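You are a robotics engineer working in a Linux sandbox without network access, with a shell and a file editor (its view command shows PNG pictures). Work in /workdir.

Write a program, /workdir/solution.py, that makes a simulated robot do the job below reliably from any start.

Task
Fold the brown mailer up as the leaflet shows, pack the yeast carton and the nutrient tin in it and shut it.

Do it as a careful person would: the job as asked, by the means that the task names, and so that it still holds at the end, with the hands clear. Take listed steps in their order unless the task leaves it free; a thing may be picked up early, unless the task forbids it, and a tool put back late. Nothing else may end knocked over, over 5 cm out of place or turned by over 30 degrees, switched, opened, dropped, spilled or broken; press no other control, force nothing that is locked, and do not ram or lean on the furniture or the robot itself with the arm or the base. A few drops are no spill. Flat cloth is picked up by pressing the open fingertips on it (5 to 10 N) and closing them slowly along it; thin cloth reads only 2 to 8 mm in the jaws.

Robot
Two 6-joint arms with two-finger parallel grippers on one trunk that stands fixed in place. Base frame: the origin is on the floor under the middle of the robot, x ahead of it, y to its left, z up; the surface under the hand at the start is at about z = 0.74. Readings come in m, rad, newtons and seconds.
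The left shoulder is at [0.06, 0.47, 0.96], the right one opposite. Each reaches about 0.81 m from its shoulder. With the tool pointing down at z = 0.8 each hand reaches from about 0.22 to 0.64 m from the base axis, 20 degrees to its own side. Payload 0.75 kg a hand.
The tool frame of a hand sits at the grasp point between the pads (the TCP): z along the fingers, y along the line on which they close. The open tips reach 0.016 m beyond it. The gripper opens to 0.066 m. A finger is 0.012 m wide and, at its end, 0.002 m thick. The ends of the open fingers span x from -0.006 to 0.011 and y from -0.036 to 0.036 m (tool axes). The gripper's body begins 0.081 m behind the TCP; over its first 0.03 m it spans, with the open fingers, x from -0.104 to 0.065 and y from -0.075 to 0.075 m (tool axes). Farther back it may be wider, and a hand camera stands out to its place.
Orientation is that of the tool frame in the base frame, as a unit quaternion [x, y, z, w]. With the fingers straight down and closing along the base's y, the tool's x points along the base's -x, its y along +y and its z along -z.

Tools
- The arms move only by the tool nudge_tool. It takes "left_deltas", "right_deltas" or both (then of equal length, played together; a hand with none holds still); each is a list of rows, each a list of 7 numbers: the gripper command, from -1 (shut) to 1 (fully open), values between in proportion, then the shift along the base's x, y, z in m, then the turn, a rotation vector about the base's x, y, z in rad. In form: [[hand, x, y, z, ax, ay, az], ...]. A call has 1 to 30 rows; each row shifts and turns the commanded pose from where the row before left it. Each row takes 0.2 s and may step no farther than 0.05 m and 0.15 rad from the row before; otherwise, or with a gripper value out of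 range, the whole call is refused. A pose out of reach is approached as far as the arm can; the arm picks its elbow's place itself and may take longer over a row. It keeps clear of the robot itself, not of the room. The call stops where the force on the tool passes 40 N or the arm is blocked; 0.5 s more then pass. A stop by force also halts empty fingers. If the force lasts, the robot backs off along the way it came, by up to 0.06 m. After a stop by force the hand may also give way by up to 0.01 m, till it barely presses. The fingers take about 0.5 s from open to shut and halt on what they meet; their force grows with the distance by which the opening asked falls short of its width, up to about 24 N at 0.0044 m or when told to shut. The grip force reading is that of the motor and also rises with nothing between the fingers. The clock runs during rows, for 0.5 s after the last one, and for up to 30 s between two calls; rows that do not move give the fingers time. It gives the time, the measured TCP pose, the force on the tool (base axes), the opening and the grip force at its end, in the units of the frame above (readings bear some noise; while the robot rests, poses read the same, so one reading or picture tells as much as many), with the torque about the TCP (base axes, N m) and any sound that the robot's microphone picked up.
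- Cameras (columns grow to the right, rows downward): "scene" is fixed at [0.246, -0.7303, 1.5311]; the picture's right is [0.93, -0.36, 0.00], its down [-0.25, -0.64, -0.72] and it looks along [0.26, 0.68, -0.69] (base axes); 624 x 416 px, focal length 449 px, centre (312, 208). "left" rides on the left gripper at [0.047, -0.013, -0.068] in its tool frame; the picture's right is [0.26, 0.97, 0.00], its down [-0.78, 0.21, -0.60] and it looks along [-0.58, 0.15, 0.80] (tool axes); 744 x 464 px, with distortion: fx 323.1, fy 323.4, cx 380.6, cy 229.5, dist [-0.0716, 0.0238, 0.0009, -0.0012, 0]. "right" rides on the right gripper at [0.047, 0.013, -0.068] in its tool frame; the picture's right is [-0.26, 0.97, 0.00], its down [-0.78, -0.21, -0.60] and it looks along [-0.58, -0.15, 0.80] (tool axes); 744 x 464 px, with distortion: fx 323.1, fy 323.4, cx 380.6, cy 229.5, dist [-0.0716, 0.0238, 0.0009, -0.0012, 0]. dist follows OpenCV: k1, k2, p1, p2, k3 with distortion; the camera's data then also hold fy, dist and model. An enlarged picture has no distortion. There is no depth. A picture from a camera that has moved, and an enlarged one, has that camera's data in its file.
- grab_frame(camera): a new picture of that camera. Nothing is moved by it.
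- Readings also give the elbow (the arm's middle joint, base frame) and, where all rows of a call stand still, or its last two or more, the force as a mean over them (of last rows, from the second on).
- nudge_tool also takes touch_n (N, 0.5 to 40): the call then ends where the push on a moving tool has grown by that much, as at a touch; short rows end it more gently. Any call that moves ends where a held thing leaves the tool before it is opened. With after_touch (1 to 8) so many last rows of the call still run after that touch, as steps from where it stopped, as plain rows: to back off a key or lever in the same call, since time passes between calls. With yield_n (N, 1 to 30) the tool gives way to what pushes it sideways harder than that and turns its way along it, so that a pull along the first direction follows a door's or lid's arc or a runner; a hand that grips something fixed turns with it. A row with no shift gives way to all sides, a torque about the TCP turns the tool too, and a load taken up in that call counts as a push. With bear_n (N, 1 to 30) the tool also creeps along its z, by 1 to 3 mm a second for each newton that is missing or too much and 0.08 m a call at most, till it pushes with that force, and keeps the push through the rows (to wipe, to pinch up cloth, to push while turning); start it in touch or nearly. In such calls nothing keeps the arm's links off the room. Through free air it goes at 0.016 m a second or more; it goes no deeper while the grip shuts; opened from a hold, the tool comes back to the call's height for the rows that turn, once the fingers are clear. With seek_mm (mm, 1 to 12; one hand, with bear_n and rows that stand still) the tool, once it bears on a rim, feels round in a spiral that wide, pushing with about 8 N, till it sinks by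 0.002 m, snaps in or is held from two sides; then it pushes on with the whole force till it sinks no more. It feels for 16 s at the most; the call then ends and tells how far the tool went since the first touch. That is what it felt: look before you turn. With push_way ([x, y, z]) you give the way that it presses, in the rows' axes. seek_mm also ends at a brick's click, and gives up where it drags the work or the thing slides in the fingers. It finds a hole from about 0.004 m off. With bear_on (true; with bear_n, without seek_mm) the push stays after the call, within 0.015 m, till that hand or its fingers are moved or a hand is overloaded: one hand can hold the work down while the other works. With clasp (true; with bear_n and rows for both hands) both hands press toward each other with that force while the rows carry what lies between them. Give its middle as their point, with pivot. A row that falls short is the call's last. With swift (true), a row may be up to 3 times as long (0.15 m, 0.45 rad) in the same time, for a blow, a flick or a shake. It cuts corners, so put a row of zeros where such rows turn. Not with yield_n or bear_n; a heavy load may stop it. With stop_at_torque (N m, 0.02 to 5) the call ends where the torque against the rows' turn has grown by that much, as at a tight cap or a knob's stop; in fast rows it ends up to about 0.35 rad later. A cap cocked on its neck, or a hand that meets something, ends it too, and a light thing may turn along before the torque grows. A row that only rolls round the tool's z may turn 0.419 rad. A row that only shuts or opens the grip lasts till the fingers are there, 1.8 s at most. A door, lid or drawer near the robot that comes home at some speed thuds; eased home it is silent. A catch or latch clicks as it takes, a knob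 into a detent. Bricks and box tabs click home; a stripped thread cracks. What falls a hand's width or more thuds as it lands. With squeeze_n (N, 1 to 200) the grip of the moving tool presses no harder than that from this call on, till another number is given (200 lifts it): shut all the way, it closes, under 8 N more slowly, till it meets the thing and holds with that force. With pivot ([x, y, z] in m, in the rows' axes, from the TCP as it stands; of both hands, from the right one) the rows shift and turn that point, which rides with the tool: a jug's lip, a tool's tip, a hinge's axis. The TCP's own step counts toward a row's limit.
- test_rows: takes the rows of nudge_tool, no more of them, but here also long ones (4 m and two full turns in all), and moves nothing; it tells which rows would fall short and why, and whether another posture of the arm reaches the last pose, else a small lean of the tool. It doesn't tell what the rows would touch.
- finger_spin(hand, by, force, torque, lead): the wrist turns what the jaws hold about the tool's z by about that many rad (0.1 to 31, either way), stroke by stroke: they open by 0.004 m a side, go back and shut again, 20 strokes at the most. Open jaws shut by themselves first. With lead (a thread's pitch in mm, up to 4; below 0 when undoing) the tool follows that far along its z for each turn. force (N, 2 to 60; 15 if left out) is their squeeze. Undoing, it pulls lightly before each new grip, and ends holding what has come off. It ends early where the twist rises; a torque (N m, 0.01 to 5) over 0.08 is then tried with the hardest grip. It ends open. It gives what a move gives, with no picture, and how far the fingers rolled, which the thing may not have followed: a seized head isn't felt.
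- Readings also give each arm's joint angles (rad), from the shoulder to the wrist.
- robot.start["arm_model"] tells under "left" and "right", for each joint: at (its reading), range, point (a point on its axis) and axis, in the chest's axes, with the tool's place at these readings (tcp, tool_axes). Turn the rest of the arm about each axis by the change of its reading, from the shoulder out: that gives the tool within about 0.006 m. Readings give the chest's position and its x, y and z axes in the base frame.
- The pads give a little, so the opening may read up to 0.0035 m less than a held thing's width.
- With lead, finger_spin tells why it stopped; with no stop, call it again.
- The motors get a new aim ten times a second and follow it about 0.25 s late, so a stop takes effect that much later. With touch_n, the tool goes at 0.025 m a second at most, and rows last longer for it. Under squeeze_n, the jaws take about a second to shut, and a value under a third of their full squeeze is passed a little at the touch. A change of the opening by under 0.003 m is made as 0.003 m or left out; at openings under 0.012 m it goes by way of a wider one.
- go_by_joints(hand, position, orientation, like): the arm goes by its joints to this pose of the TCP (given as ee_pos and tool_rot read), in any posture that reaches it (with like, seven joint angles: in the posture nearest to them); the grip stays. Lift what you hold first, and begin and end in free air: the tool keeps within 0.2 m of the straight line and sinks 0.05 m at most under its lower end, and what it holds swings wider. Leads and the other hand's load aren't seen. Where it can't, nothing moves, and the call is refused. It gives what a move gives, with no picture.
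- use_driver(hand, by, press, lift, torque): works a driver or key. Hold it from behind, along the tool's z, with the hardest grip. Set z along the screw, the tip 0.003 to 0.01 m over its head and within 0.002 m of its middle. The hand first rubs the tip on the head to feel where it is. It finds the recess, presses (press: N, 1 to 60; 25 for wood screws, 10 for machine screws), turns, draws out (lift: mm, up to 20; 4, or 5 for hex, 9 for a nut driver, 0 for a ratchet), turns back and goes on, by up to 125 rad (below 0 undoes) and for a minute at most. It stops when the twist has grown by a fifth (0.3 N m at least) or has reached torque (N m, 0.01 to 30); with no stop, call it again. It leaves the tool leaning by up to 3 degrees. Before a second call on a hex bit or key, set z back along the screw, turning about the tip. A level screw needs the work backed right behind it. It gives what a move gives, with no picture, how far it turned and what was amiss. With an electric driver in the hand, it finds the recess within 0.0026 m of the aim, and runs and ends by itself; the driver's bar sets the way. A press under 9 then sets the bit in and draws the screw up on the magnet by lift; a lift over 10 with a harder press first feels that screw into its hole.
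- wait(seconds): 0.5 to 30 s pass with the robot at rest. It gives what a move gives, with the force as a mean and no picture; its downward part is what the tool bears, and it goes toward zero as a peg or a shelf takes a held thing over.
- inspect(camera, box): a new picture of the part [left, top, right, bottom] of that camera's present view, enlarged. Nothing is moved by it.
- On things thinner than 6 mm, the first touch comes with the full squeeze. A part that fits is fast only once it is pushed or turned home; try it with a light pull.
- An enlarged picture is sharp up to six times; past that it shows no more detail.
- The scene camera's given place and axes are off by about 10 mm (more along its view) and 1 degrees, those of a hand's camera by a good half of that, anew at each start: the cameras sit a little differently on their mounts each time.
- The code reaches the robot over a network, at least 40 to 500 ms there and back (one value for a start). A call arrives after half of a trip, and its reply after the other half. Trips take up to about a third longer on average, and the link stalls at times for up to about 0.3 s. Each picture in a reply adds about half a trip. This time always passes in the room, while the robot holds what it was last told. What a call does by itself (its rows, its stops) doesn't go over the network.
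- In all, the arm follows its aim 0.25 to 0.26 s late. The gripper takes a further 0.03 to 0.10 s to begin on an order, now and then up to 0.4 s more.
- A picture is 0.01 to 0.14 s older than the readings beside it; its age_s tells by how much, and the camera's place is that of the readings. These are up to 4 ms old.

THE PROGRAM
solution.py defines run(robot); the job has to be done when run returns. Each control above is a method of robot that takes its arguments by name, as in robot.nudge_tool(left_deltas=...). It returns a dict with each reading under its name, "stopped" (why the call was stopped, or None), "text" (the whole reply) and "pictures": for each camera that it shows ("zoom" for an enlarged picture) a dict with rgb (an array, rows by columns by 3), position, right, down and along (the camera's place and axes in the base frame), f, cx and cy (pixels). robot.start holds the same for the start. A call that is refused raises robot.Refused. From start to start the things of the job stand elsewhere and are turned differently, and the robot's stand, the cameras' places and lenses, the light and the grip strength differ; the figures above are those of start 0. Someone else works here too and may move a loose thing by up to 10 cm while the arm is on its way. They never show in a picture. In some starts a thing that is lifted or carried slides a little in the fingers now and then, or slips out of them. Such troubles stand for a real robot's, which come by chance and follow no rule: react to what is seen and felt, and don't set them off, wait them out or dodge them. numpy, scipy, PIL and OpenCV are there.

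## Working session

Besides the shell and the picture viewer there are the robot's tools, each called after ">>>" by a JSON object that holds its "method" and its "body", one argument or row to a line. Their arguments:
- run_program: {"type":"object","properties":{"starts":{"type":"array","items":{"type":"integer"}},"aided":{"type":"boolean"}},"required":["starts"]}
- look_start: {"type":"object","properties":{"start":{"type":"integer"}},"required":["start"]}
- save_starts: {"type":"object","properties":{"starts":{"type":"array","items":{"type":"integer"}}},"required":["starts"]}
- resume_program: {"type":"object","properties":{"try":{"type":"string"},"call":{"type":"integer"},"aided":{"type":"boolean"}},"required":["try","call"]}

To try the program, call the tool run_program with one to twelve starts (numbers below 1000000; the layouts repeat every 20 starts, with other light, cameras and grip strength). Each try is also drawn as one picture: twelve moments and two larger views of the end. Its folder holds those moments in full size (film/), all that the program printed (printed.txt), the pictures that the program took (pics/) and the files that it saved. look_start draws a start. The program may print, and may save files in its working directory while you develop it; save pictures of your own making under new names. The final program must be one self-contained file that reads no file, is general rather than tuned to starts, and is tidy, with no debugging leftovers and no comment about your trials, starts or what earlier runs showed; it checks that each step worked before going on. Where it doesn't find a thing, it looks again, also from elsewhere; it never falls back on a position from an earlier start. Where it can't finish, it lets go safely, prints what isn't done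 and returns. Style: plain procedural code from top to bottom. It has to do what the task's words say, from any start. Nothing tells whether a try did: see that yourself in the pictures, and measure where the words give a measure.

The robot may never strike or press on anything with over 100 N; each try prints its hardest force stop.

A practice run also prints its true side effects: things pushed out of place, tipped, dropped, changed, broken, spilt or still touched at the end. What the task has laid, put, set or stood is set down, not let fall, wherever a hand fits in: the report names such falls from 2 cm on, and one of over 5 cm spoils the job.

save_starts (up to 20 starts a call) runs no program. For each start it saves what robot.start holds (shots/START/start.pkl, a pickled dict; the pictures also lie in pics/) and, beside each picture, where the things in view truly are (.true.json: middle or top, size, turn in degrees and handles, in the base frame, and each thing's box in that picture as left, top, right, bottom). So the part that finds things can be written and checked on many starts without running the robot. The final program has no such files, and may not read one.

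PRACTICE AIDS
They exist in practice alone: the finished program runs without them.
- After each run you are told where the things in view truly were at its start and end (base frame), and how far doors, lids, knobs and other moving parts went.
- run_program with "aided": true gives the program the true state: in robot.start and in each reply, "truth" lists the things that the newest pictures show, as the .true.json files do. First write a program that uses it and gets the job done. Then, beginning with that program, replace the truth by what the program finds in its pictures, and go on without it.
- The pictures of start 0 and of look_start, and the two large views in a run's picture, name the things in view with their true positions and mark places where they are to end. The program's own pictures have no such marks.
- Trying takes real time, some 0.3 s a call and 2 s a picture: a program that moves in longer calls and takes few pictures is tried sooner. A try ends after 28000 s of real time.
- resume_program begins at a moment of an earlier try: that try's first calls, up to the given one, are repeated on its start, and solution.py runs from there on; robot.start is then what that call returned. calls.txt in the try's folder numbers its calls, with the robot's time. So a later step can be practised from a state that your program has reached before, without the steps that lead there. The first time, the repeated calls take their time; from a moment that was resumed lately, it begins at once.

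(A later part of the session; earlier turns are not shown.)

```bash
cd /workdir && cat src/a_motion.py src/b_model.py
```

```text
"""Fold the mailer as its leaflet shows, pack the carton and the tin, and shut the lid.

Lengths are in metres, folds and leans in degrees. The mailer's frame has its origin on the table
under the middle of the base, u toward the lid, v to the left and z up.
"""
import re
from contextlib import suppress
from types import SimpleNamespace

import cv2
import numpy as np
from scipy.optimize import least_squares
from scipy.spatial.transform import Rotation

HANDS = ("left", "right")
SIDE = {"left": 1, "right": -1}
OTHER = {"left": "right", "right": "left"}
TABLE = 0.74
UP = np.array([0.0, 0.0, 1.0])

# What the program knows: the robot, its last reply, the arms, the mailer's place and folds, the goods' places.
S = SimpleNamespace(robot=None, reply=None, arm={}, place=None, fold={}, goods={}, heard="")


class Unfinished(Exception):
    """A step could not be brought about."""


def turn(vector):
    return Rotation.from_rotvec(vector).as_matrix()


def turn_between(old, new):
    return Rotation.from_matrix(new @ old.T).as_rotvec()


def sin(degrees):
    return np.sin(np.radians(degrees))


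def cos(degrees):
    return np.cos(np.radians(degrees))


# ---------------------------------------------------------------- arms

JOINTS = [0, 1, 3, 4, 5, 6]
TIP = np.array([0.0, 0.0, 0.016])  # from the TCP to the middle between the fingertips
OPEN = 0.066
STIFFNESS = np.array([115, 160, 280, 70, 70, 20])  # N m per rad of lag behind the aim
STICTION = np.array([3, 16, 6, 3, 5, 3]) * 1e-3  # lag that a turning joint keeps
DEAD_BAND = np.array([1.2, 1.2, 1.5, 3, 2.5, 6]) * 1e-3
SAG = np.array([0, -18, -5, 0, 0, 0]) * 1e-3  # lag under the arm's own weight
SAG_DOUBT = np.array([4, 16, 12, 8, 8, 6]) * 1e-3
NO_LOAD = np.zeros(6)


def set_up_arm(hand):
    model = S.reply["arm_model"][hand]
    chest = np.array(S.reply["chest position"]).round(2)
    axes = np.array(model["axis"])[JOINTS]
    S.arm[hand] = SimpleNamespace(
        zero=np.array(model["at"])[JOINTS], limits=np.array(model["range"])[JOINTS],
        points=np.array(model["point"])[JOINTS] + chest, axes=axes / np.linalg.norm(axes, axis=1)[:, None],
        tcp=model["tcp"] + chest, tool=Rotation.from_matrix(np.transpose(model["tool_axes"])).as_matrix(),
        offset=np.zeros(6), mount=np.zeros(6), sag=SAG, gap=OPEN)
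    restart_aim(hand)


def forward(arm, q):
    """Fingertip middle, tool axes and Jacobian at the joint angles q."""
    R, t, points, axes = np.eye(3), np.zeros(3), [], []
    for point, axis, step in zip(arm.points, arm.axes, turn(arm.axes * (q - arm.zero)[:, None])):
        points.append(R @ point + t)
        axes.append(R @ axis)
        t, R = t + R @ (point - step @ point), R @ step
    p = R @ (arm.tcp + arm.tool @ TIP) + t
    return p, R @ arm.tool, np.vstack([np.cross(axes, p - np.array(points)).T, np.transpose(axes)])


def inverse(arm, p, R, q):
    for _ in range(40):
        at, axes, J = forward(arm, q)
        miss = np.r_[p - at, turn_between(axes, R)]
        if np.abs(miss).max() < 1e-5:
            return q
        step = np.linalg.solve(J.T @ J + 1e-6 * np.eye(6), J.T @ miss)
        q = q + step * min(1, 0.3 / np.abs(step).max())
    raise Unfinished("a pose lies out of the arm's reach")


def read_pose(hand):
    R = Rotation.from_quat(S.reply[hand + "_tool_rot"]).as_matrix()
    return S.reply[hand + "_ee_pos"] + R @ TIP, R


def motors(hand):
    return inverse(S.arm[hand], *read_pose(hand), np.array(S.reply[hand + "_joint angles"])[JOINTS])


def true_pose(hand):
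    return forward(S.arm[hand], motors(hand) + S.arm[hand].offset)[:2]


def restart_aim(hand):
    """Take the arm as it stands for what it was told."""
    arm = S.arm[hand]
    p, R = true_pose(hand)
    arm.told, arm.q, arm.stuck, arm.way = read_pose(hand), motors(hand), motors(hand), np.zeros(6)
    arm.goal = dict(p=p, R=R, gap=arm.gap, load=NO_LOAD)


def posture(arm, p, R):
    """The joint angles for a pose, with the wrist bent the usual way."""
    q = inverse(arm, p, R, np.array([np.arctan2(*(p - arm.points[0])[1::-1]) * arm.axes[0, 2], 0.3, 1.4, 0, 1, 0]))
    if q[4] < 0:
        q[3:] = q[3] + np.pi, -q[4], q[5] + np.pi
    return (q + np.pi) % (2 * np.pi) - np.pi


def take_post(hand, pose):
    """Go by the joints to a pose in free air. From then on the arm's commanded pose is known exactly."""
    p, R = pose["p"], pose["R"]
    S.reply = S.robot.go_by_joints(hand=hand, position=(p - R @ TIP).tolist(), orientation=Rotation.from_matrix(R).as_quat().tolist(),
                                   like=np.insert(posture(S.arm[hand], p, R), 2, 0).tolist())
    restart_aim(hand)
    S.arm[hand].told = (p, R)


def attitude(heading, lean=(0, 0)):
    """Tool pointing down, its camera looking toward heading, then leant so that the fingers point
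    by lean = (along x, along y) degrees away from the vertical."""
    return turn(np.radians([lean[1], -lean[0], 0])) @ turn(UP * np.radians(heading)) @ np.diag([-1.0, 1.0, -1.0])


def heading_and_lean(hand, R):
    """The reverse of attitude, with the heading inside the range of this hand's wrist."""
    level = np.hypot(*R[:2, 2]) + 1e-12
    lean = np.degrees(np.arctan2(level, -R[2, 2])) * R[:2, 2] / level
    x, y, _ = R[:, 0] @ attitude(0, lean)
    least = -180 - 51 * SIDE[hand]
    return np.r_[(np.degrees(np.arctan2(-y, x)) - least) % 360 + least, lean]


def route(hand, *stops, step=0.04):
    """Evenly spaced waypoints through the stops; a stop names what changes of p, R, gap and load, and may set the step."""
    points, last = [], S.arm[hand].goal
    for stop in stops:
        goal = {**last, **stop}
        pace = goal.pop("step", step)
        old, new = heading_and_lean(hand, last["R"]), heading_and_lean(hand, goal["R"])
        count = int(max(np.linalg.norm(goal["p"] - last["p"]) / pace, np.linalg.norm(new - old) / min(7.5, 460 * pace),
                        np.linalg.norm(goal["load"] - last["load"]) / 3) + 0.999) or 1
        for share in np.arange(1, count + 1) / count:
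            point = {key: last[key] + (goal[key] - last[key]) * share for key in ("p", "gap", "load")}
            heading, *lean = old + (new - old) * share
            points.append(dict(point, R=attitude(heading, lean), fold=goal.get("fold"), place=goal.get("place")))
        last = goal
    return points


def rows_for(hand, points):
    """Rows that aim past each waypoint by what the soft joints lag under friction, weight and load."""
    arm, rows = S.arm[hand], []
    for point in points:
        arm.q = inverse(arm, point["p"], point["R"], arm.q + arm.offset) - arm.offset
        ahead = arm.q - arm.stuck
        turning = (np.abs(ahead) > DEAD_BAND) | (ahead * arm.way > 1e-4)
        arm.way, arm.stuck = np.where(turning, np.sign(ahead), arm.way), np.where(turning, arm.q, arm.stuck)
        arm.turned |= turning
        torque = forward(arm, arm.q)[2].T @ point["load"]
        p, R, _ = forward(arm, arm.stuck + arm.sag + STICTION * arm.way + torque / STIFFNESS)
        shift, swing = p - R @ TIP - arm.told[0] + arm.told[1] @ TIP, turn_between(arm.told[1], R)
        count = int(max(np.linalg.norm(shift) / 0.049, np.linalg.norm(swing) / 0.149)) + 1
        grip = np.clip(2 * point["gap"] / OPEN - 1, -1, 1)
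        rows += [np.r_[grip, shift / count, swing / count].tolist()] * count
        arm.told, arm.goal, arm.gap = (p, R), point, point["gap"]
    return rows


def follow(routes, rest=0, carrying=False, **options):
    """Play the hands' routes together and rest for so many rows. Card that slides in the jaws is no reason to stop."""
    for hand in routes:
        S.arm[hand].turned = np.zeros(6, bool)
    rows = {hand: rows_for(hand, points) for hand, points in routes.items()}
    count = max(map(len, rows.values())) + rest
    for own in rows.values():
        own += [[own[-1][0]] + [0.0] * 6] * (count - len(own))
    for first in range(0, count, 30):
        S.reply = S.robot.nudge_tool(**{hand + "_deltas": own[first:first + 30] for hand, own in rows.items()}, **options)
        S.heard += S.reply["text"]
        if S.reply["stopped"] or "out of reach" in S.reply["text"]:
            for hand in routes:
                restart_aim(hand)
            slid = re.search(r"row (\d+).*left the tool", S.reply["stopped"] or "")
            if carrying or not slid:
                raise Unfinished("a hand was stopped on its way")
            done = first + int(slid[1]) - 1
            return follow({hand: points[min(done, len(points) - 1):] for hand, points in routes.items()}, rest, **options)


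def move(hand, *stops, step=0.04, rest=0, **options):
    return follow({hand: route(hand, *stops, step=step)}, rest, **options)


def settle(*hands, within=0.001):
    """In free air, learn the arms' sag from where they rest, and correct until they are at their goals."""
    for _ in range(4):
        off = []
        for hand in hands:
            arm, q = S.arm[hand], motors(hand)
            arm.sag = np.clip(arm.sag + 0.7 * arm.turned * (arm.stuck - q), SAG - SAG_DOUBT, SAG + SAG_DOUBT)
            arm.stuck, arm.turned = q, np.zeros(6, bool)
            if np.linalg.norm(true_pose(hand)[0] - arm.goal["p"]) > within:
                off.append(hand)
        if not off:
            return
        follow({hand: [S.arm[hand].goal] for hand in off}, rest=1)


def arrive(hand, *stops, within=0.001):
    move(hand, *stops, rest=2)
    settle(hand, within=within)


def backed(pose, by, **more):
    """The pose drawn back along its fingers."""
    return dict(pose, p=pose["p"] - by * pose["R"][:, 2], **more)


def lifted(pose, by, **more):
    return dict(pose, p=pose["p"] + by * UP, **more)


def pushing(force, arm=(0, 0, 0)):
    """The load of a force put out at the end of arm, counted from between the fingertips."""
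    return np.r_[force, np.cross(arm, force)]


def pressing(force):
    return pushing(-force * UP)


# ---------------------------------------------------------------- the mailer's shape

BOARD = 0.0029


def arc(u, v, radius, start, end, count):
    return [(u + radius * cos(a), v + radius * sin(a)) for a in np.linspace(start, end, count)]


def die_cut():
    """Each panel's parent, a point of its crease, the way it extends and its outline (given in mm)."""
    def mirrored(half, by):
        return half + [(u * by[0], v * by[1]) for u, v in half[::-1]]

    panels = {"base": (None, (0, 0), (1, 0), mirrored([(-61.5, 93.3), (61.5, 93.3)], (1, -1)))}
    for name, parent, u, half in (
            ("front", "base", -61.5, [(-61.5, 90), (-121.7, 90)] + arc(-121.7, 0, 10.6, 90, 15, 4)),
            ("back", "base", 61.5, [(61.5, 90), (121.7, 90), (121.7, 83.6), (122.8, 83.6)]),
            ("lid", "back", 122.8, [(122.8, 82), (242.4, 82)]),
            ("tuck", "lid", 242.4, [(242.4, 76.9)] + arc(274.5, 56, 20.9, 90, 0, 5))):
        panels[name] = (parent, (u, 0), (np.sign(u), 0), mirrored(half, (1, -1)))
    ear = [(64.4, 90), (64.4, 142.4), (68, 146.4), (103.9, 146.4), (117.6, 121.6), (119.5, 90)]
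    wing = [(124.2, 82), (130, 98.9), (143.7, 113.3), (158.2, 123.8), (174.9, 133.1), (216.3, 133.1), (234.2, 82)]
    inner = [(58.4, 161.1), (55.5, 218.7), (43.8, 218.7), (42.2, 221.8), (22.2, 221.8), (20.6, 218.7)]
    for hand, s in SIDE.items():
        for name, parent, outline in (
                ("front ear", "front", [(-u, v) for u, v in ear]), ("back ear", "back", ear), ("wing", "lid", wing),
                ("outer", "base", mirrored([(61.5, 93.3), (62.6, 99), (62.6, 154.1)], (-1, 1))),
                ("top", hand + " outer", mirrored([(58.4, 154.1), (58.4, 161.1)], (-1, 1))),
                ("inner", hand + " top", mirrored(inner, (-1, 1)))):
            panels[hand + " " + name] = (parent, (0, s * outline[0][1]), (0, s), [(u, s * v) for u, v in outline])
    return {name: SimpleNamespace(parent=parent, crease=np.r_[at, 0] / 1000, way=np.r_[way, 0.0], outline=np.array(outline) / 1000)
            for name, (parent, at, way, outline) in panels.items()}


PANELS = die_cut()
NAMES = list(PANELS)
SLOTS = [np.array([(19.3, 83.8), (45.1, 83.8), (45.1, 88.6), (19.3, 88.6)]) * (a, b) / 1000 for a in (1, -1) for b in (1, -1)]
SHAPES = list(enumerate(panel.outline for panel in PANELS.values()))


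def chart_cell(points):
    return np.clip(np.round((points[..., :2] + (0.13, 0.23)) * 4000), 0, (1759, 1839)).astype(np.int32)


def draw_chart():
    """The flat blank as a raster of panel numbers."""
    chart = np.full((1840, 1760), -1, np.int16)
    for number, outline in SHAPES + [(-1, slot) for slot in SLOTS]:
        cv2.fillPoly(chart, [chart_cell(outline)], number)
    return chart


CHART = draw_chart()


def panel_at(points):
    cell = chart_cell(points)
    return CHART[cell[..., 1], cell[..., 0]]


def sample_edges():
    """Points along the cut edges and the backs of the creases, with their panel, direction and outward normal."""
    rows = []
    for number, outline in SHAPES + [(0, slot) for slot in SLOTS]:
        parent = PANELS[NAMES[number]].parent
        for a, b in zip(outline, np.roll(outline, -1, 0)):
            length = np.linalg.norm(b - a)
            count, along = round(length / 0.003), (b - a) / length
            for point in a + np.outer((np.arange(count) + 0.5) / max(count, 1), b - a):
                for out in (along[::-1] * (1, -1), along[::-1] * (-1, 1)):
                    beyond = panel_at(point + 0.0007 * out)
                    if beyond < 0:
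                        rows.append(np.r_[point, 0, along, 0, out, 0, number, 1])
                    elif NAMES[beyond] == parent:
                        rows.append(np.r_[point + 0.0012 * out, -0.0012, along, 0, out, -1, number, 0])
    rows = np.array(rows)
    return SimpleNamespace(at=rows[:, :3], along=rows[:, 3:6], out=rows[:, 6:9], panel=rows[:, 9].astype(int), cut=rows[:, 10] > 0)


EDGES = sample_edges()


def box_axes(place=None):
    return turn(UP * (S.place if place is None else place)[2])


def spot(u, v, z=0.0):
    """A point of the mailer's frame in the robot's."""
    return np.r_[S.place[:2], TABLE] + box_axes() @ (u, v, z)


def panel_poses(place, fold):
    """For each panel, the rotation and shift that take it from the flat blank to where it is."""
    poses = {"base": (box_axes(place), np.r_[place[:2], TABLE + BOARD / 2])}
    for name in NAMES[1:]:
        panel = PANELS[name]
        R, t = poses[panel.parent]
        bend = turn(np.radians(fold[name]) * np.array([panel.way[1], -panel.way[0], 0]))
        poses[name] = (R @ bend, t + R @ (panel.crease - bend @ panel.crease))
    return np.array([R for R, _ in poses.values()]), np.array([t for _, t in poses.values()])


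def placed(poses, panel, points):
    return np.einsum("nij,nj->ni", poses[0][panel], points) + poses[1][panel]


def cast(origin, rays, poses):
    """The first panel that each ray meets, or -1."""
    first, nearest = np.full(len(rays), -1), np.full(len(rays), 9.0)
    for (number, outline), R, t in zip(SHAPES, *poses):
        o, (u, v, w) = (origin - t) @ R, R.T @ rays.T
        far = (np.sign(o[2]) * BOARD / 2 - o[2]) / (w + 1e-12)
        u, v, low, high = o[0] + u * far, o[1] + v * far, outline.min(0), outline.max(0)
        hit = np.flatnonzero((u > low[0]) & (u < high[0]) & (v > low[1]) & (v < high[1]) & (far > 0) & (far < nearest))
        hit = hit[panel_at(np.c_[u[hit], v[hit]]) == number]
        first[hit], nearest[hit] = number, far[hit]
    return first
```

```bash
cd /workdir && cat src/c_vision.py src/d_prepare.py
```

```text
# ---------------------------------------------------------------- seeing

def box_corners(x, y, z):
    return np.array([(a, b, c) for a in x for b in y for c in z], float)


def hand_hulls(gap):
    """Convex pieces of a hand, measured from the middle between its fingertips: two fingers, then the body."""
    fingers = [np.vstack([box_corners((-wide, wide), (s * gap / 2, s * (gap / 2 + thick)), (z,))
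                          for z, wide, thick in ((0, 0.006, 0.003), (-0.066, 0.03, 0.028), (-0.097, 0.035, 0.045))])
               for s in (1, -1)]
    return fingers + [box_corners((-0.104, 0.065), (-0.075, 0.075), (-0.097, -0.16)),
                      box_corners((-0.05, 0.05), (-0.05, 0.05), (-0.16, -0.25))]


def pixels(view, points):
    x, y, z = np.moveaxis((points - view.origin) @ view.axes, -1, 0)
    x, y = x / np.maximum(z, 1e-3), y / np.maximum(z, 1e-3)
    r = np.minimum(x * x + y * y, 2.5)
    k1, k2, p1, p2, _ = view.dist
    gain = 1 + k1 * r + k2 * r * r
    bent = np.stack([x * gain + 2 * p1 * x * y + p2 * (r + 2 * x * x), y * gain + 2 * p2 * x * y + p1 * (r + 2 * y * y)], -1)
    return np.where(z[..., None] > 0.01, bent * view.K.diagonal()[:2] + view.K[:2, 2], -999)


def rays_through(view, points):
    flat = cv2.undistortPointsIter(points.reshape(-1, 1, 2).astype(float), view.K, view.dist, None, None, (3, 12, 1e-6))
    return np.c_[flat[:, 0], np.ones(len(flat))] @ view.axes.T


def pick(image, points, outside=0):
    points = np.atleast_2d(points.T).T.astype(np.float32)
    grid = points if points.ndim == 3 else points[:, None]
    values = cv2.remap(image, grid[..., 0], grid[..., 1], cv2.INTER_LINEAR, borderValue=outside)
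    return values if points.ndim == 3 else values[:, 0]


def camera_pose(view, offset, mount):
    p, R, _ = forward(S.arm[view.camera], view.q + offset)
    return p + R @ (view.seat + mount[:3]), R @ turn(mount[3:]) @ view.seat_axes


def make_view(camera, picture):
    """A picture with its camera's best known pose, a measure of brownness and a mask of the hands."""
    rgb = np.float32(picture["rgb"])
    r, g, b = np.moveaxis(cv2.blur(rgb, (3, 3)), -1, 0)
    tint = (r - b) / (r + b + 20)
    card = (tint > np.percentile(tint, 25) + 0.19) & (g > 0.5 * r) & (g < 1.08 * r) & (g - b > 0.3 * (r - g))
    view = SimpleNamespace(
        camera=camera, rgb=picture["rgb"], origin=np.array(picture["position"]), dist=np.array(picture.get("dist", np.zeros(5))),
        axes=Rotation.from_matrix(np.c_[picture["right"], picture["down"], picture["along"]]).as_matrix(),
        K=np.array([[picture["f"], 0, picture["cx"]], [0, picture.get("fy", picture["f"]), picture["cy"]], [0, 0, 1]]),
        brown=np.minimum(rgb[..., 0], 20 + 5 * np.clip(rgb[..., 0] - rgb[..., 2], 0, None)),
        card=card.astype(np.uint8), hidden=np.zeros(card.shape, np.uint8))
    if camera in HANDS:
        p, R = read_pose(camera)
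        view.q, view.seat, view.seat_axes = motors(camera), (view.origin - p) @ R, R.T @ view.axes
        view.origin, view.axes = camera_pose(view, S.arm[camera].offset, S.arm[camera].mount)
    for hand in HANDS:
        p, R = true_pose(hand)
        for hull in hand_hulls(S.reply[hand + "_finger_gap"])[:2 if hand == camera else 4]:
            cloud = np.vstack([hull[:, None] * share + hull * (1 - share) for share in (0.25, 0.5)]).reshape(-1, 3)
            corners = pixels(view, cloud @ R.T + p)
            corners = corners[corners[:, 0] != -999]
            if len(corners):
                outline = cv2.convexHull(np.clip(corners, -4000, 4000).astype(np.int32))
                cv2.fillConvexPoly(view.hidden, outline, 1)
                cv2.polylines(view.hidden, [outline], True, 1, 14)
    rows, columns = (2 + 5 * index for index in np.nonzero(view.hidden[2::5, 2::5] == 0))
    view.rays, view.on_card, view.shade = rays_through(view, np.c_[columns, rows]), card[rows, columns], np.log(r[rows, columns] + 10)
    return view


def look(camera):
    return make_view(camera, S.robot.grab_frame(camera=camera)["pictures"][camera])


def outline_in(view, poses):
    """The edge samples that show against the room: their panel, place on it, pixel, direction and outward normal."""
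    R, at = poses[0][EDGES.panel], placed(poses, EDGES.panel, EDGES.at)
    along, out = (np.einsum("nij,nj->ni", R, part) for part in (EDGES.along, EDGES.out))
    sight = (view.origin - at) / np.linalg.norm(view.origin - at, axis=1)[:, None]
    facing = np.sum(sight * R[:, :, 2], 1)
    face = EDGES.at + np.outer(np.sign(facing) * EDGES.cut, UP * BOARD / 2)
    lit = EDGES.cut & (out[:, 2] > 0.4) & (np.sum(sight * out, 1) > 0)  # a cut that faces up is as bright as the card
    corner = np.where(lit[:, None], face * (1, 1, -1), face)
    at = placed(poses, EDGES.panel, corner)
    p = pixels(view, at)
    tangent = pixels(view, at + 1e-4 * along) - p
    tangent /= np.linalg.norm(tangent, axis=1)[:, None] + 1e-12
    normal = tangent[:, ::-1] * (1, -1)
    normal *= np.sign(np.sum(normal * (pixels(view, at + 1e-4 * out) - p), 1))[:, None]
    inside = cast(view.origin, placed(poses, EDGES.panel, face - 0.0025 * EDGES.out) - view.origin, poses)
    free = (pick(view.hidden, p, outside=1) == 0) & np.where(EDGES.cut, (inside == EDGES.panel) & (np.abs(facing) > 0.1), inside >= 0)
    for beyond in (1.5, 4):
        free &= cast(view.origin, rays_through(view, p + beyond * normal), poses) < 0
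    return EDGES.panel[free], corner[free], p[free], tangent[free], normal[free]


def match_edges(view, poses, reach):
    """Find the card's rim in the picture, within reach pixels of where it should show."""
    panel, corner, p, tangent, normal = outline_in(view, poses)
    if not len(panel):
        return SimpleNamespace(panel=panel, corner=corner, at=p, normal=normal, sought=panel)
    steps = np.arange(-reach - 2, reach + 2.1, 0.5)
    line = p[:, None] + normal[:, None] * steps[:, None]
    profile = sum(pick(view.brown, line + tangent[:, None] * aside) for aside in (-1.5, 0, 1.5)) / 3
    drop = (profile[:, :-4] - profile[:, 4:]) * (pick(view.hidden, line[:, 2:-2], outside=1) == 0)
    best = np.clip(np.argmax(drop * (1 - 0.3 * (steps[2:-2] / reach) ** 2), 1), 1, drop.shape[1] - 2)
    a, b, c = (drop[np.arange(len(best)), best + k] for k in (-1, 0, 1))
    shift = steps[best + 2] - 0.35 + 0.5 * np.clip(0.5 * (a - c) / np.minimum(a - 2 * b + c, -1e-6), -1, 1)
    found = b > 12
    return SimpleNamespace(panel=panel[found], corner=corner[found], at=(p + normal * shift[:, None])[found], normal=normal[found], sought=panel)


def fit_mailer(views, place, fold, loose, slack, reaches):
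    """Fit the mailer's place and the loose folds to the views. loose gives each fold's doubt in degrees, slack
    that of the place and of the cameras' positions and axes. The views keep their fitted poses."""
    names = list(loose)
    doubt = np.r_[slack[0], slack[0], 6 * slack[0], [loose[name] for name in names], np.tile(np.repeat(slack[1:], 3), len(views))]
    given = [(view.origin, view.axes) for view in views]

    def apply(x):
        for view, (origin, axes), change in zip(views, given, x[3 + len(names):].reshape(-1, 6)):
            view.origin, view.axes = origin + change[:3], turn(change[3:]) @ axes
        return place + x[:3], {**fold, **{name: fold[name] + change for name, change in zip(names, x[3:])}}

    def misses(x):
        poses = panel_poses(*apply(x * doubt))
        return np.concatenate([np.sum((pixels(view, placed(poses, m.panel, m.corner)) - m.at) * m.normal, 1)
                               for view, m in zip(views, matches)])

    x = np.zeros(len(doubt))
    for reach in reaches:
        poses = panel_poses(*apply(x * doubt))
        matches = [match_edges(view, poses, reach) for view in views]
        miss = misses(x)
        J = np.array([(misses(x + 1e-3 * unit) - miss) / 1e-3 for unit in np.eye(len(x))]).T
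        step = np.zeros(len(x))
        for width in (0.7, 0.5, 0.3, 0.2):
            weight = 0.25 / (1 + ((miss + J @ step) / (reach * width)) ** 2) ** 2
            step = -np.linalg.solve(J.T @ (J * weight[:, None]) + np.eye(len(x)), J.T @ (weight * miss) + x)
        x = x + step
    near = np.abs(misses(x)) < 1.5
    place, fold = apply(x * doubt)
    return SimpleNamespace(place=place, fold=fold, count=near.sum(), share=near.sum() / max(1, sum(len(m.sought) for m in matches)))


def misfit(views, place, fold, shaded=False):
    """How badly the mailer, so placed and folded, explains the views: it should cover what is brown and, if shaded, show each panel in one shade."""
    poses, total = panel_poses(place, fold), 0.0
    for view in views:
        panel = cast(view.origin, view.rays, poses)
        total += np.sum((panel >= 0) != view.on_card)
        for number in range(len(NAMES) * shaded):
            shade = view.shade[(panel == number) & view.on_card]
            total += np.minimum(4 * np.abs(shade - shade.mean()), 0.8).sum() if len(shade) else 0
    return total


def search_place(views, place, fold):
    best = misfit(views, place, fold)
    for step in (0.03, 0.015, 0.007, 0.003):
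        while True:
            near = [place + way * step * (1, 1, 6) for way in np.vstack([np.eye(3), -np.eye(3)])]
            scores = [misfit(views, other, fold) for other in near]
            if min(scores) > best - 4:
                break
            place, best = near[np.argmin(scores)], min(scores)
    return place


def search_folds(views, place, fold, names):
    """Try each named fold through its range; it leaves what is expected only for a clearly better fit."""
    expected = fold
    for changes in (np.arange(-120, 121, 8), np.arange(-12, 13, 3)):
        for name in names:
            angles = np.unique(np.clip(fold[name] + changes, 0, 104))
            scores = [misfit(views, place, {**fold, name: angle}, "ear" in name) + 0.15 * abs(angle - expected[name]) for angle in angles]
            fold = {**fold, name: angles[np.argmin(scores)]}
    return fold


def find_blank(views):
    """Search the table for the flat blank's shape."""
    cell = 0.004
    x, y = np.meshgrid(np.arange(-0.2, 0.9, cell), np.arange(-0.7, 0.7, cell), indexing="ij")
    votes = np.zeros(x.shape, np.float32)
    for view in views:
        p = pixels(view, np.stack([x, y, np.full(x.shape, TABLE)], -1))
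        trust = 1 if view.camera in HANDS else 0.3
        votes += trust * np.where(pick(view.card, p), 1, -0.5) * (pick(view.hidden, p, outside=1) == 0)
    around = np.stack(np.meshgrid(*[np.arange(-80, 81) * cell] * 2, 0, indexing="ij"), -1)[:, :, 0]
    best = (-np.inf, None)
    for yaw in np.radians(np.arange(-90, 91, 3)):
        shape = (panel_at(around @ turn(UP * yaw)) >= 0).astype(np.float32)
        score = cv2.matchTemplate(votes, 1.5 * shape - 0.5 * cv2.dilate(shape, np.ones((11, 11))), cv2.TM_CCORR)
        i, j = np.unravel_index(score.argmax(), score.shape)
        if score[i, j] > best[0]:
            best = (score[i, j], np.array([x[i + 80, 0], y[0, j + 80], yaw]))
    return best[1]


def fit_arms(views):
    """From views of the flat blank, find each arm's joint offsets, each camera's seat and the blank's place."""
    seen = []
    for view in views:
        fit = fit_mailer([view], S.place, S.fold, {}, (1e-6, 0.02, 0.1), (40, 30, 20, 12, 8, 5, 3, 3))
        if fit.count > 120 and fit.share > 0.75:
            seen.append(view)
    if min(sum(view.camera == hand for view in seen) for hand in HANDS) < 4:
        return False
    doubt = np.r_[np.tile(np.r_[0.012, 0.008, 0.008, 0.03, 0.015, 0.02, [0.004] * 3, [0.008] * 3], 2), 0.02, 0.02, 0.05]
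    middle = spot(0, 0)

    def misses(x):
        y, parts = x * doubt, [0.4 * x]
        for view in seen:
            own = y[12 * HANDS.index(view.camera):]
            origin, axes = camera_pose(view, own[:6], own[6:12])
            moved = turn(UP * y[26])
            error = turn_between(moved @ view.axes, axes)
            shift = origin - (middle + moved @ (view.origin - middle) + (y[24], y[25], 0))
            parts += [1000 * (shift + np.cross(error, 0.13 * axes[:, 2])), 100 * error]
        return np.concatenate(parts)

    y = least_squares(misses, np.zeros(27), loss="soft_l1").x * doubt
    for hand, own in zip(HANDS, y[:24].reshape(2, 12)):
        arm = S.arm[hand]
        arm.offset, arm.mount = own[:6], own[6:]
        arm.goal = dict(arm.goal, **dict(zip("pR", forward(arm, arm.q + arm.offset))))
    S.place = S.place + y[24:]
    return True


# ---------------------------------------------------------------- keeping track of the mailer

# Places (x, y, turn) of the mailer at which both arms reach what a step needs.
NEAR_PLACE, FAR_PLACE, LEFT_PLACE, MID_PLACE = np.array([(0.332, 0.07, 0), (0.383, 0.125, 0), (0.33, 0.15, 0), (0.36, 0.09, 0)])

# Fingertip place (u, v, z), heading and lean of the left hand for each calibration view; the right hand mirrors them.
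SURVEY = (((-0.05, 0.16, 0.13), -45, (0, 0)), ((-0.06, 0.13, 0.07), 0, (-15, -25)), ((0.04, 0.19, 0.08), -90, (25, 10)),
          ((0.12, 0.13, 0.10), -150, (10, -10)), ((0.05, 0.13, 0.07), -100, (-15, -25)), ((0.0, 0.2, 0.07), -70, (5, -40)))


def grip_pose(heading, lean=(0, 0)):
    """An attitude given in the mailer's frame."""
    return box_axes() @ attitude(heading, lean)


def viewing(hand, target, bearing, distance=0.38):
    """The pose from which the hand's camera, looking along bearing, sees the target clear of the fingers."""
    s = SIDE[hand]
    R = turn(UP * np.radians(bearing - 10 * s)) @ attitude(0, (12, 0))
    return dict(p=target - R @ (distance * np.array([-0.40, 0.11 * s, 0.91]) + (0.047, -0.013 * s, -0.084)), R=R, gap=OPEN, load=NO_LOAD)


def overlooking(hand, bearing=80):
    x, y = np.clip(S.place[:2], (0.33, 0.03), (0.42, 0.2))
    return viewing(hand, np.array([x, y + 0.05 * SIDE[hand], TABLE]), -SIDE[hand] * bearing)


def look_from_both(poses):
    follow({hand: route(hand, pose) for hand, pose in poses.items()}, rest=4)
    return [look(hand) for hand in HANDS]


def locate_blank():
    for bearing in (60, 85, 45):
        views = look_from_both({hand: overlooking(hand, bearing) for hand in HANDS})
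        fit = fit_mailer(views, find_blank(views + [look("scene")]), S.fold, {}, (0.02, 0.006, 0.03), (30, 20, 12, 8, 5, 3))
        if fit.count > 150 and fit.share > 0.6:
            S.place = fit.place
            return
    raise Unfinished("the flat mailer was not found")


def calibrate_arms():
    for _ in range(3):
        locate_blank()
        views = []
        for (u, v, z), heading, lean in SURVEY:
            views += look_from_both({hand: dict(p=np.r_[NEAR_PLACE[:2], TABLE] + (u, s * v, z), R=attitude(s * heading, (lean[0], s * lean[1])))
                                     for hand, s in SIDE.items()})
        if fit_arms(views):
            return
    raise Unfinished("the cameras' views of the flat mailer did not agree")


def examine(*changed):
    """Measure the mailer's place and the folds that may have changed. Where the views don't fit, look from elsewhere."""
    free = ["front", "back", "lid"] if S.fold["left inner"] < 80 else ["lid"]
    for bearing in (80, 55, 100):
        views = look_from_both({hand: overlooking(hand, bearing) for hand in HANDS})
        place = search_place(views, S.place, S.fold)
        fold = search_folds(views, place, S.fold, changed if bearing == 80 else [*changed, *free])
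        fit = fit_mailer(views, place, fold, dict.fromkeys([*changed, *free], 3), (0.006, 0.0007, 0.003), (12, 8, 5, 3, 3))
        if fit.count > 60 and fit.share > 0.7:
            S.place, S.fold = fit.place, fit.fold
            return views
    raise Unfinished("the mailer does not look as it should")


def glance(hand, loose=()):
    """Correct the mailer's place, and the loose folds, by what this hand's camera sees."""
    views, loose = [look(hand)], dict(loose)
    fold = search_folds(views, S.place, S.fold, [name for name in loose if loose[name] > 10])
    fit = fit_mailer(views, S.place, fold, loose, (0.003, 0.0003, 0.002), (16, 10, 6, 4, 3))
    if fit.count > 60 and fit.share > 0.6:
        S.place, S.fold = fit.place, fit.fold


def withdraw():
    """After a mishap: let go, draw both hands back into free air and take up a known pose."""
    opened = {hand: dict(S.arm[hand].goal, gap=min(S.reply[hand + "_finger_gap"] + 0.012, OPEN), load=NO_LOAD) for hand in HANDS}
    for routes in ({hand: [pose] * 3 for hand, pose in opened.items()},
                   {hand: [backed(pose, 0.06, step=0.015), lifted(backed(pose, 0.06), 0.06)] for hand, pose in opened.items()},
                   {hand: [overlooking(hand)] for hand in HANDS}):
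        with suppress(Unfinished):
            follow({hand: route(hand, *stops) for hand, stops in routes.items()}, squeeze_n=200)
    for hand in HANDS:
        with suppress(S.robot.Refused):
            take_post(hand, overlooking(hand))
```

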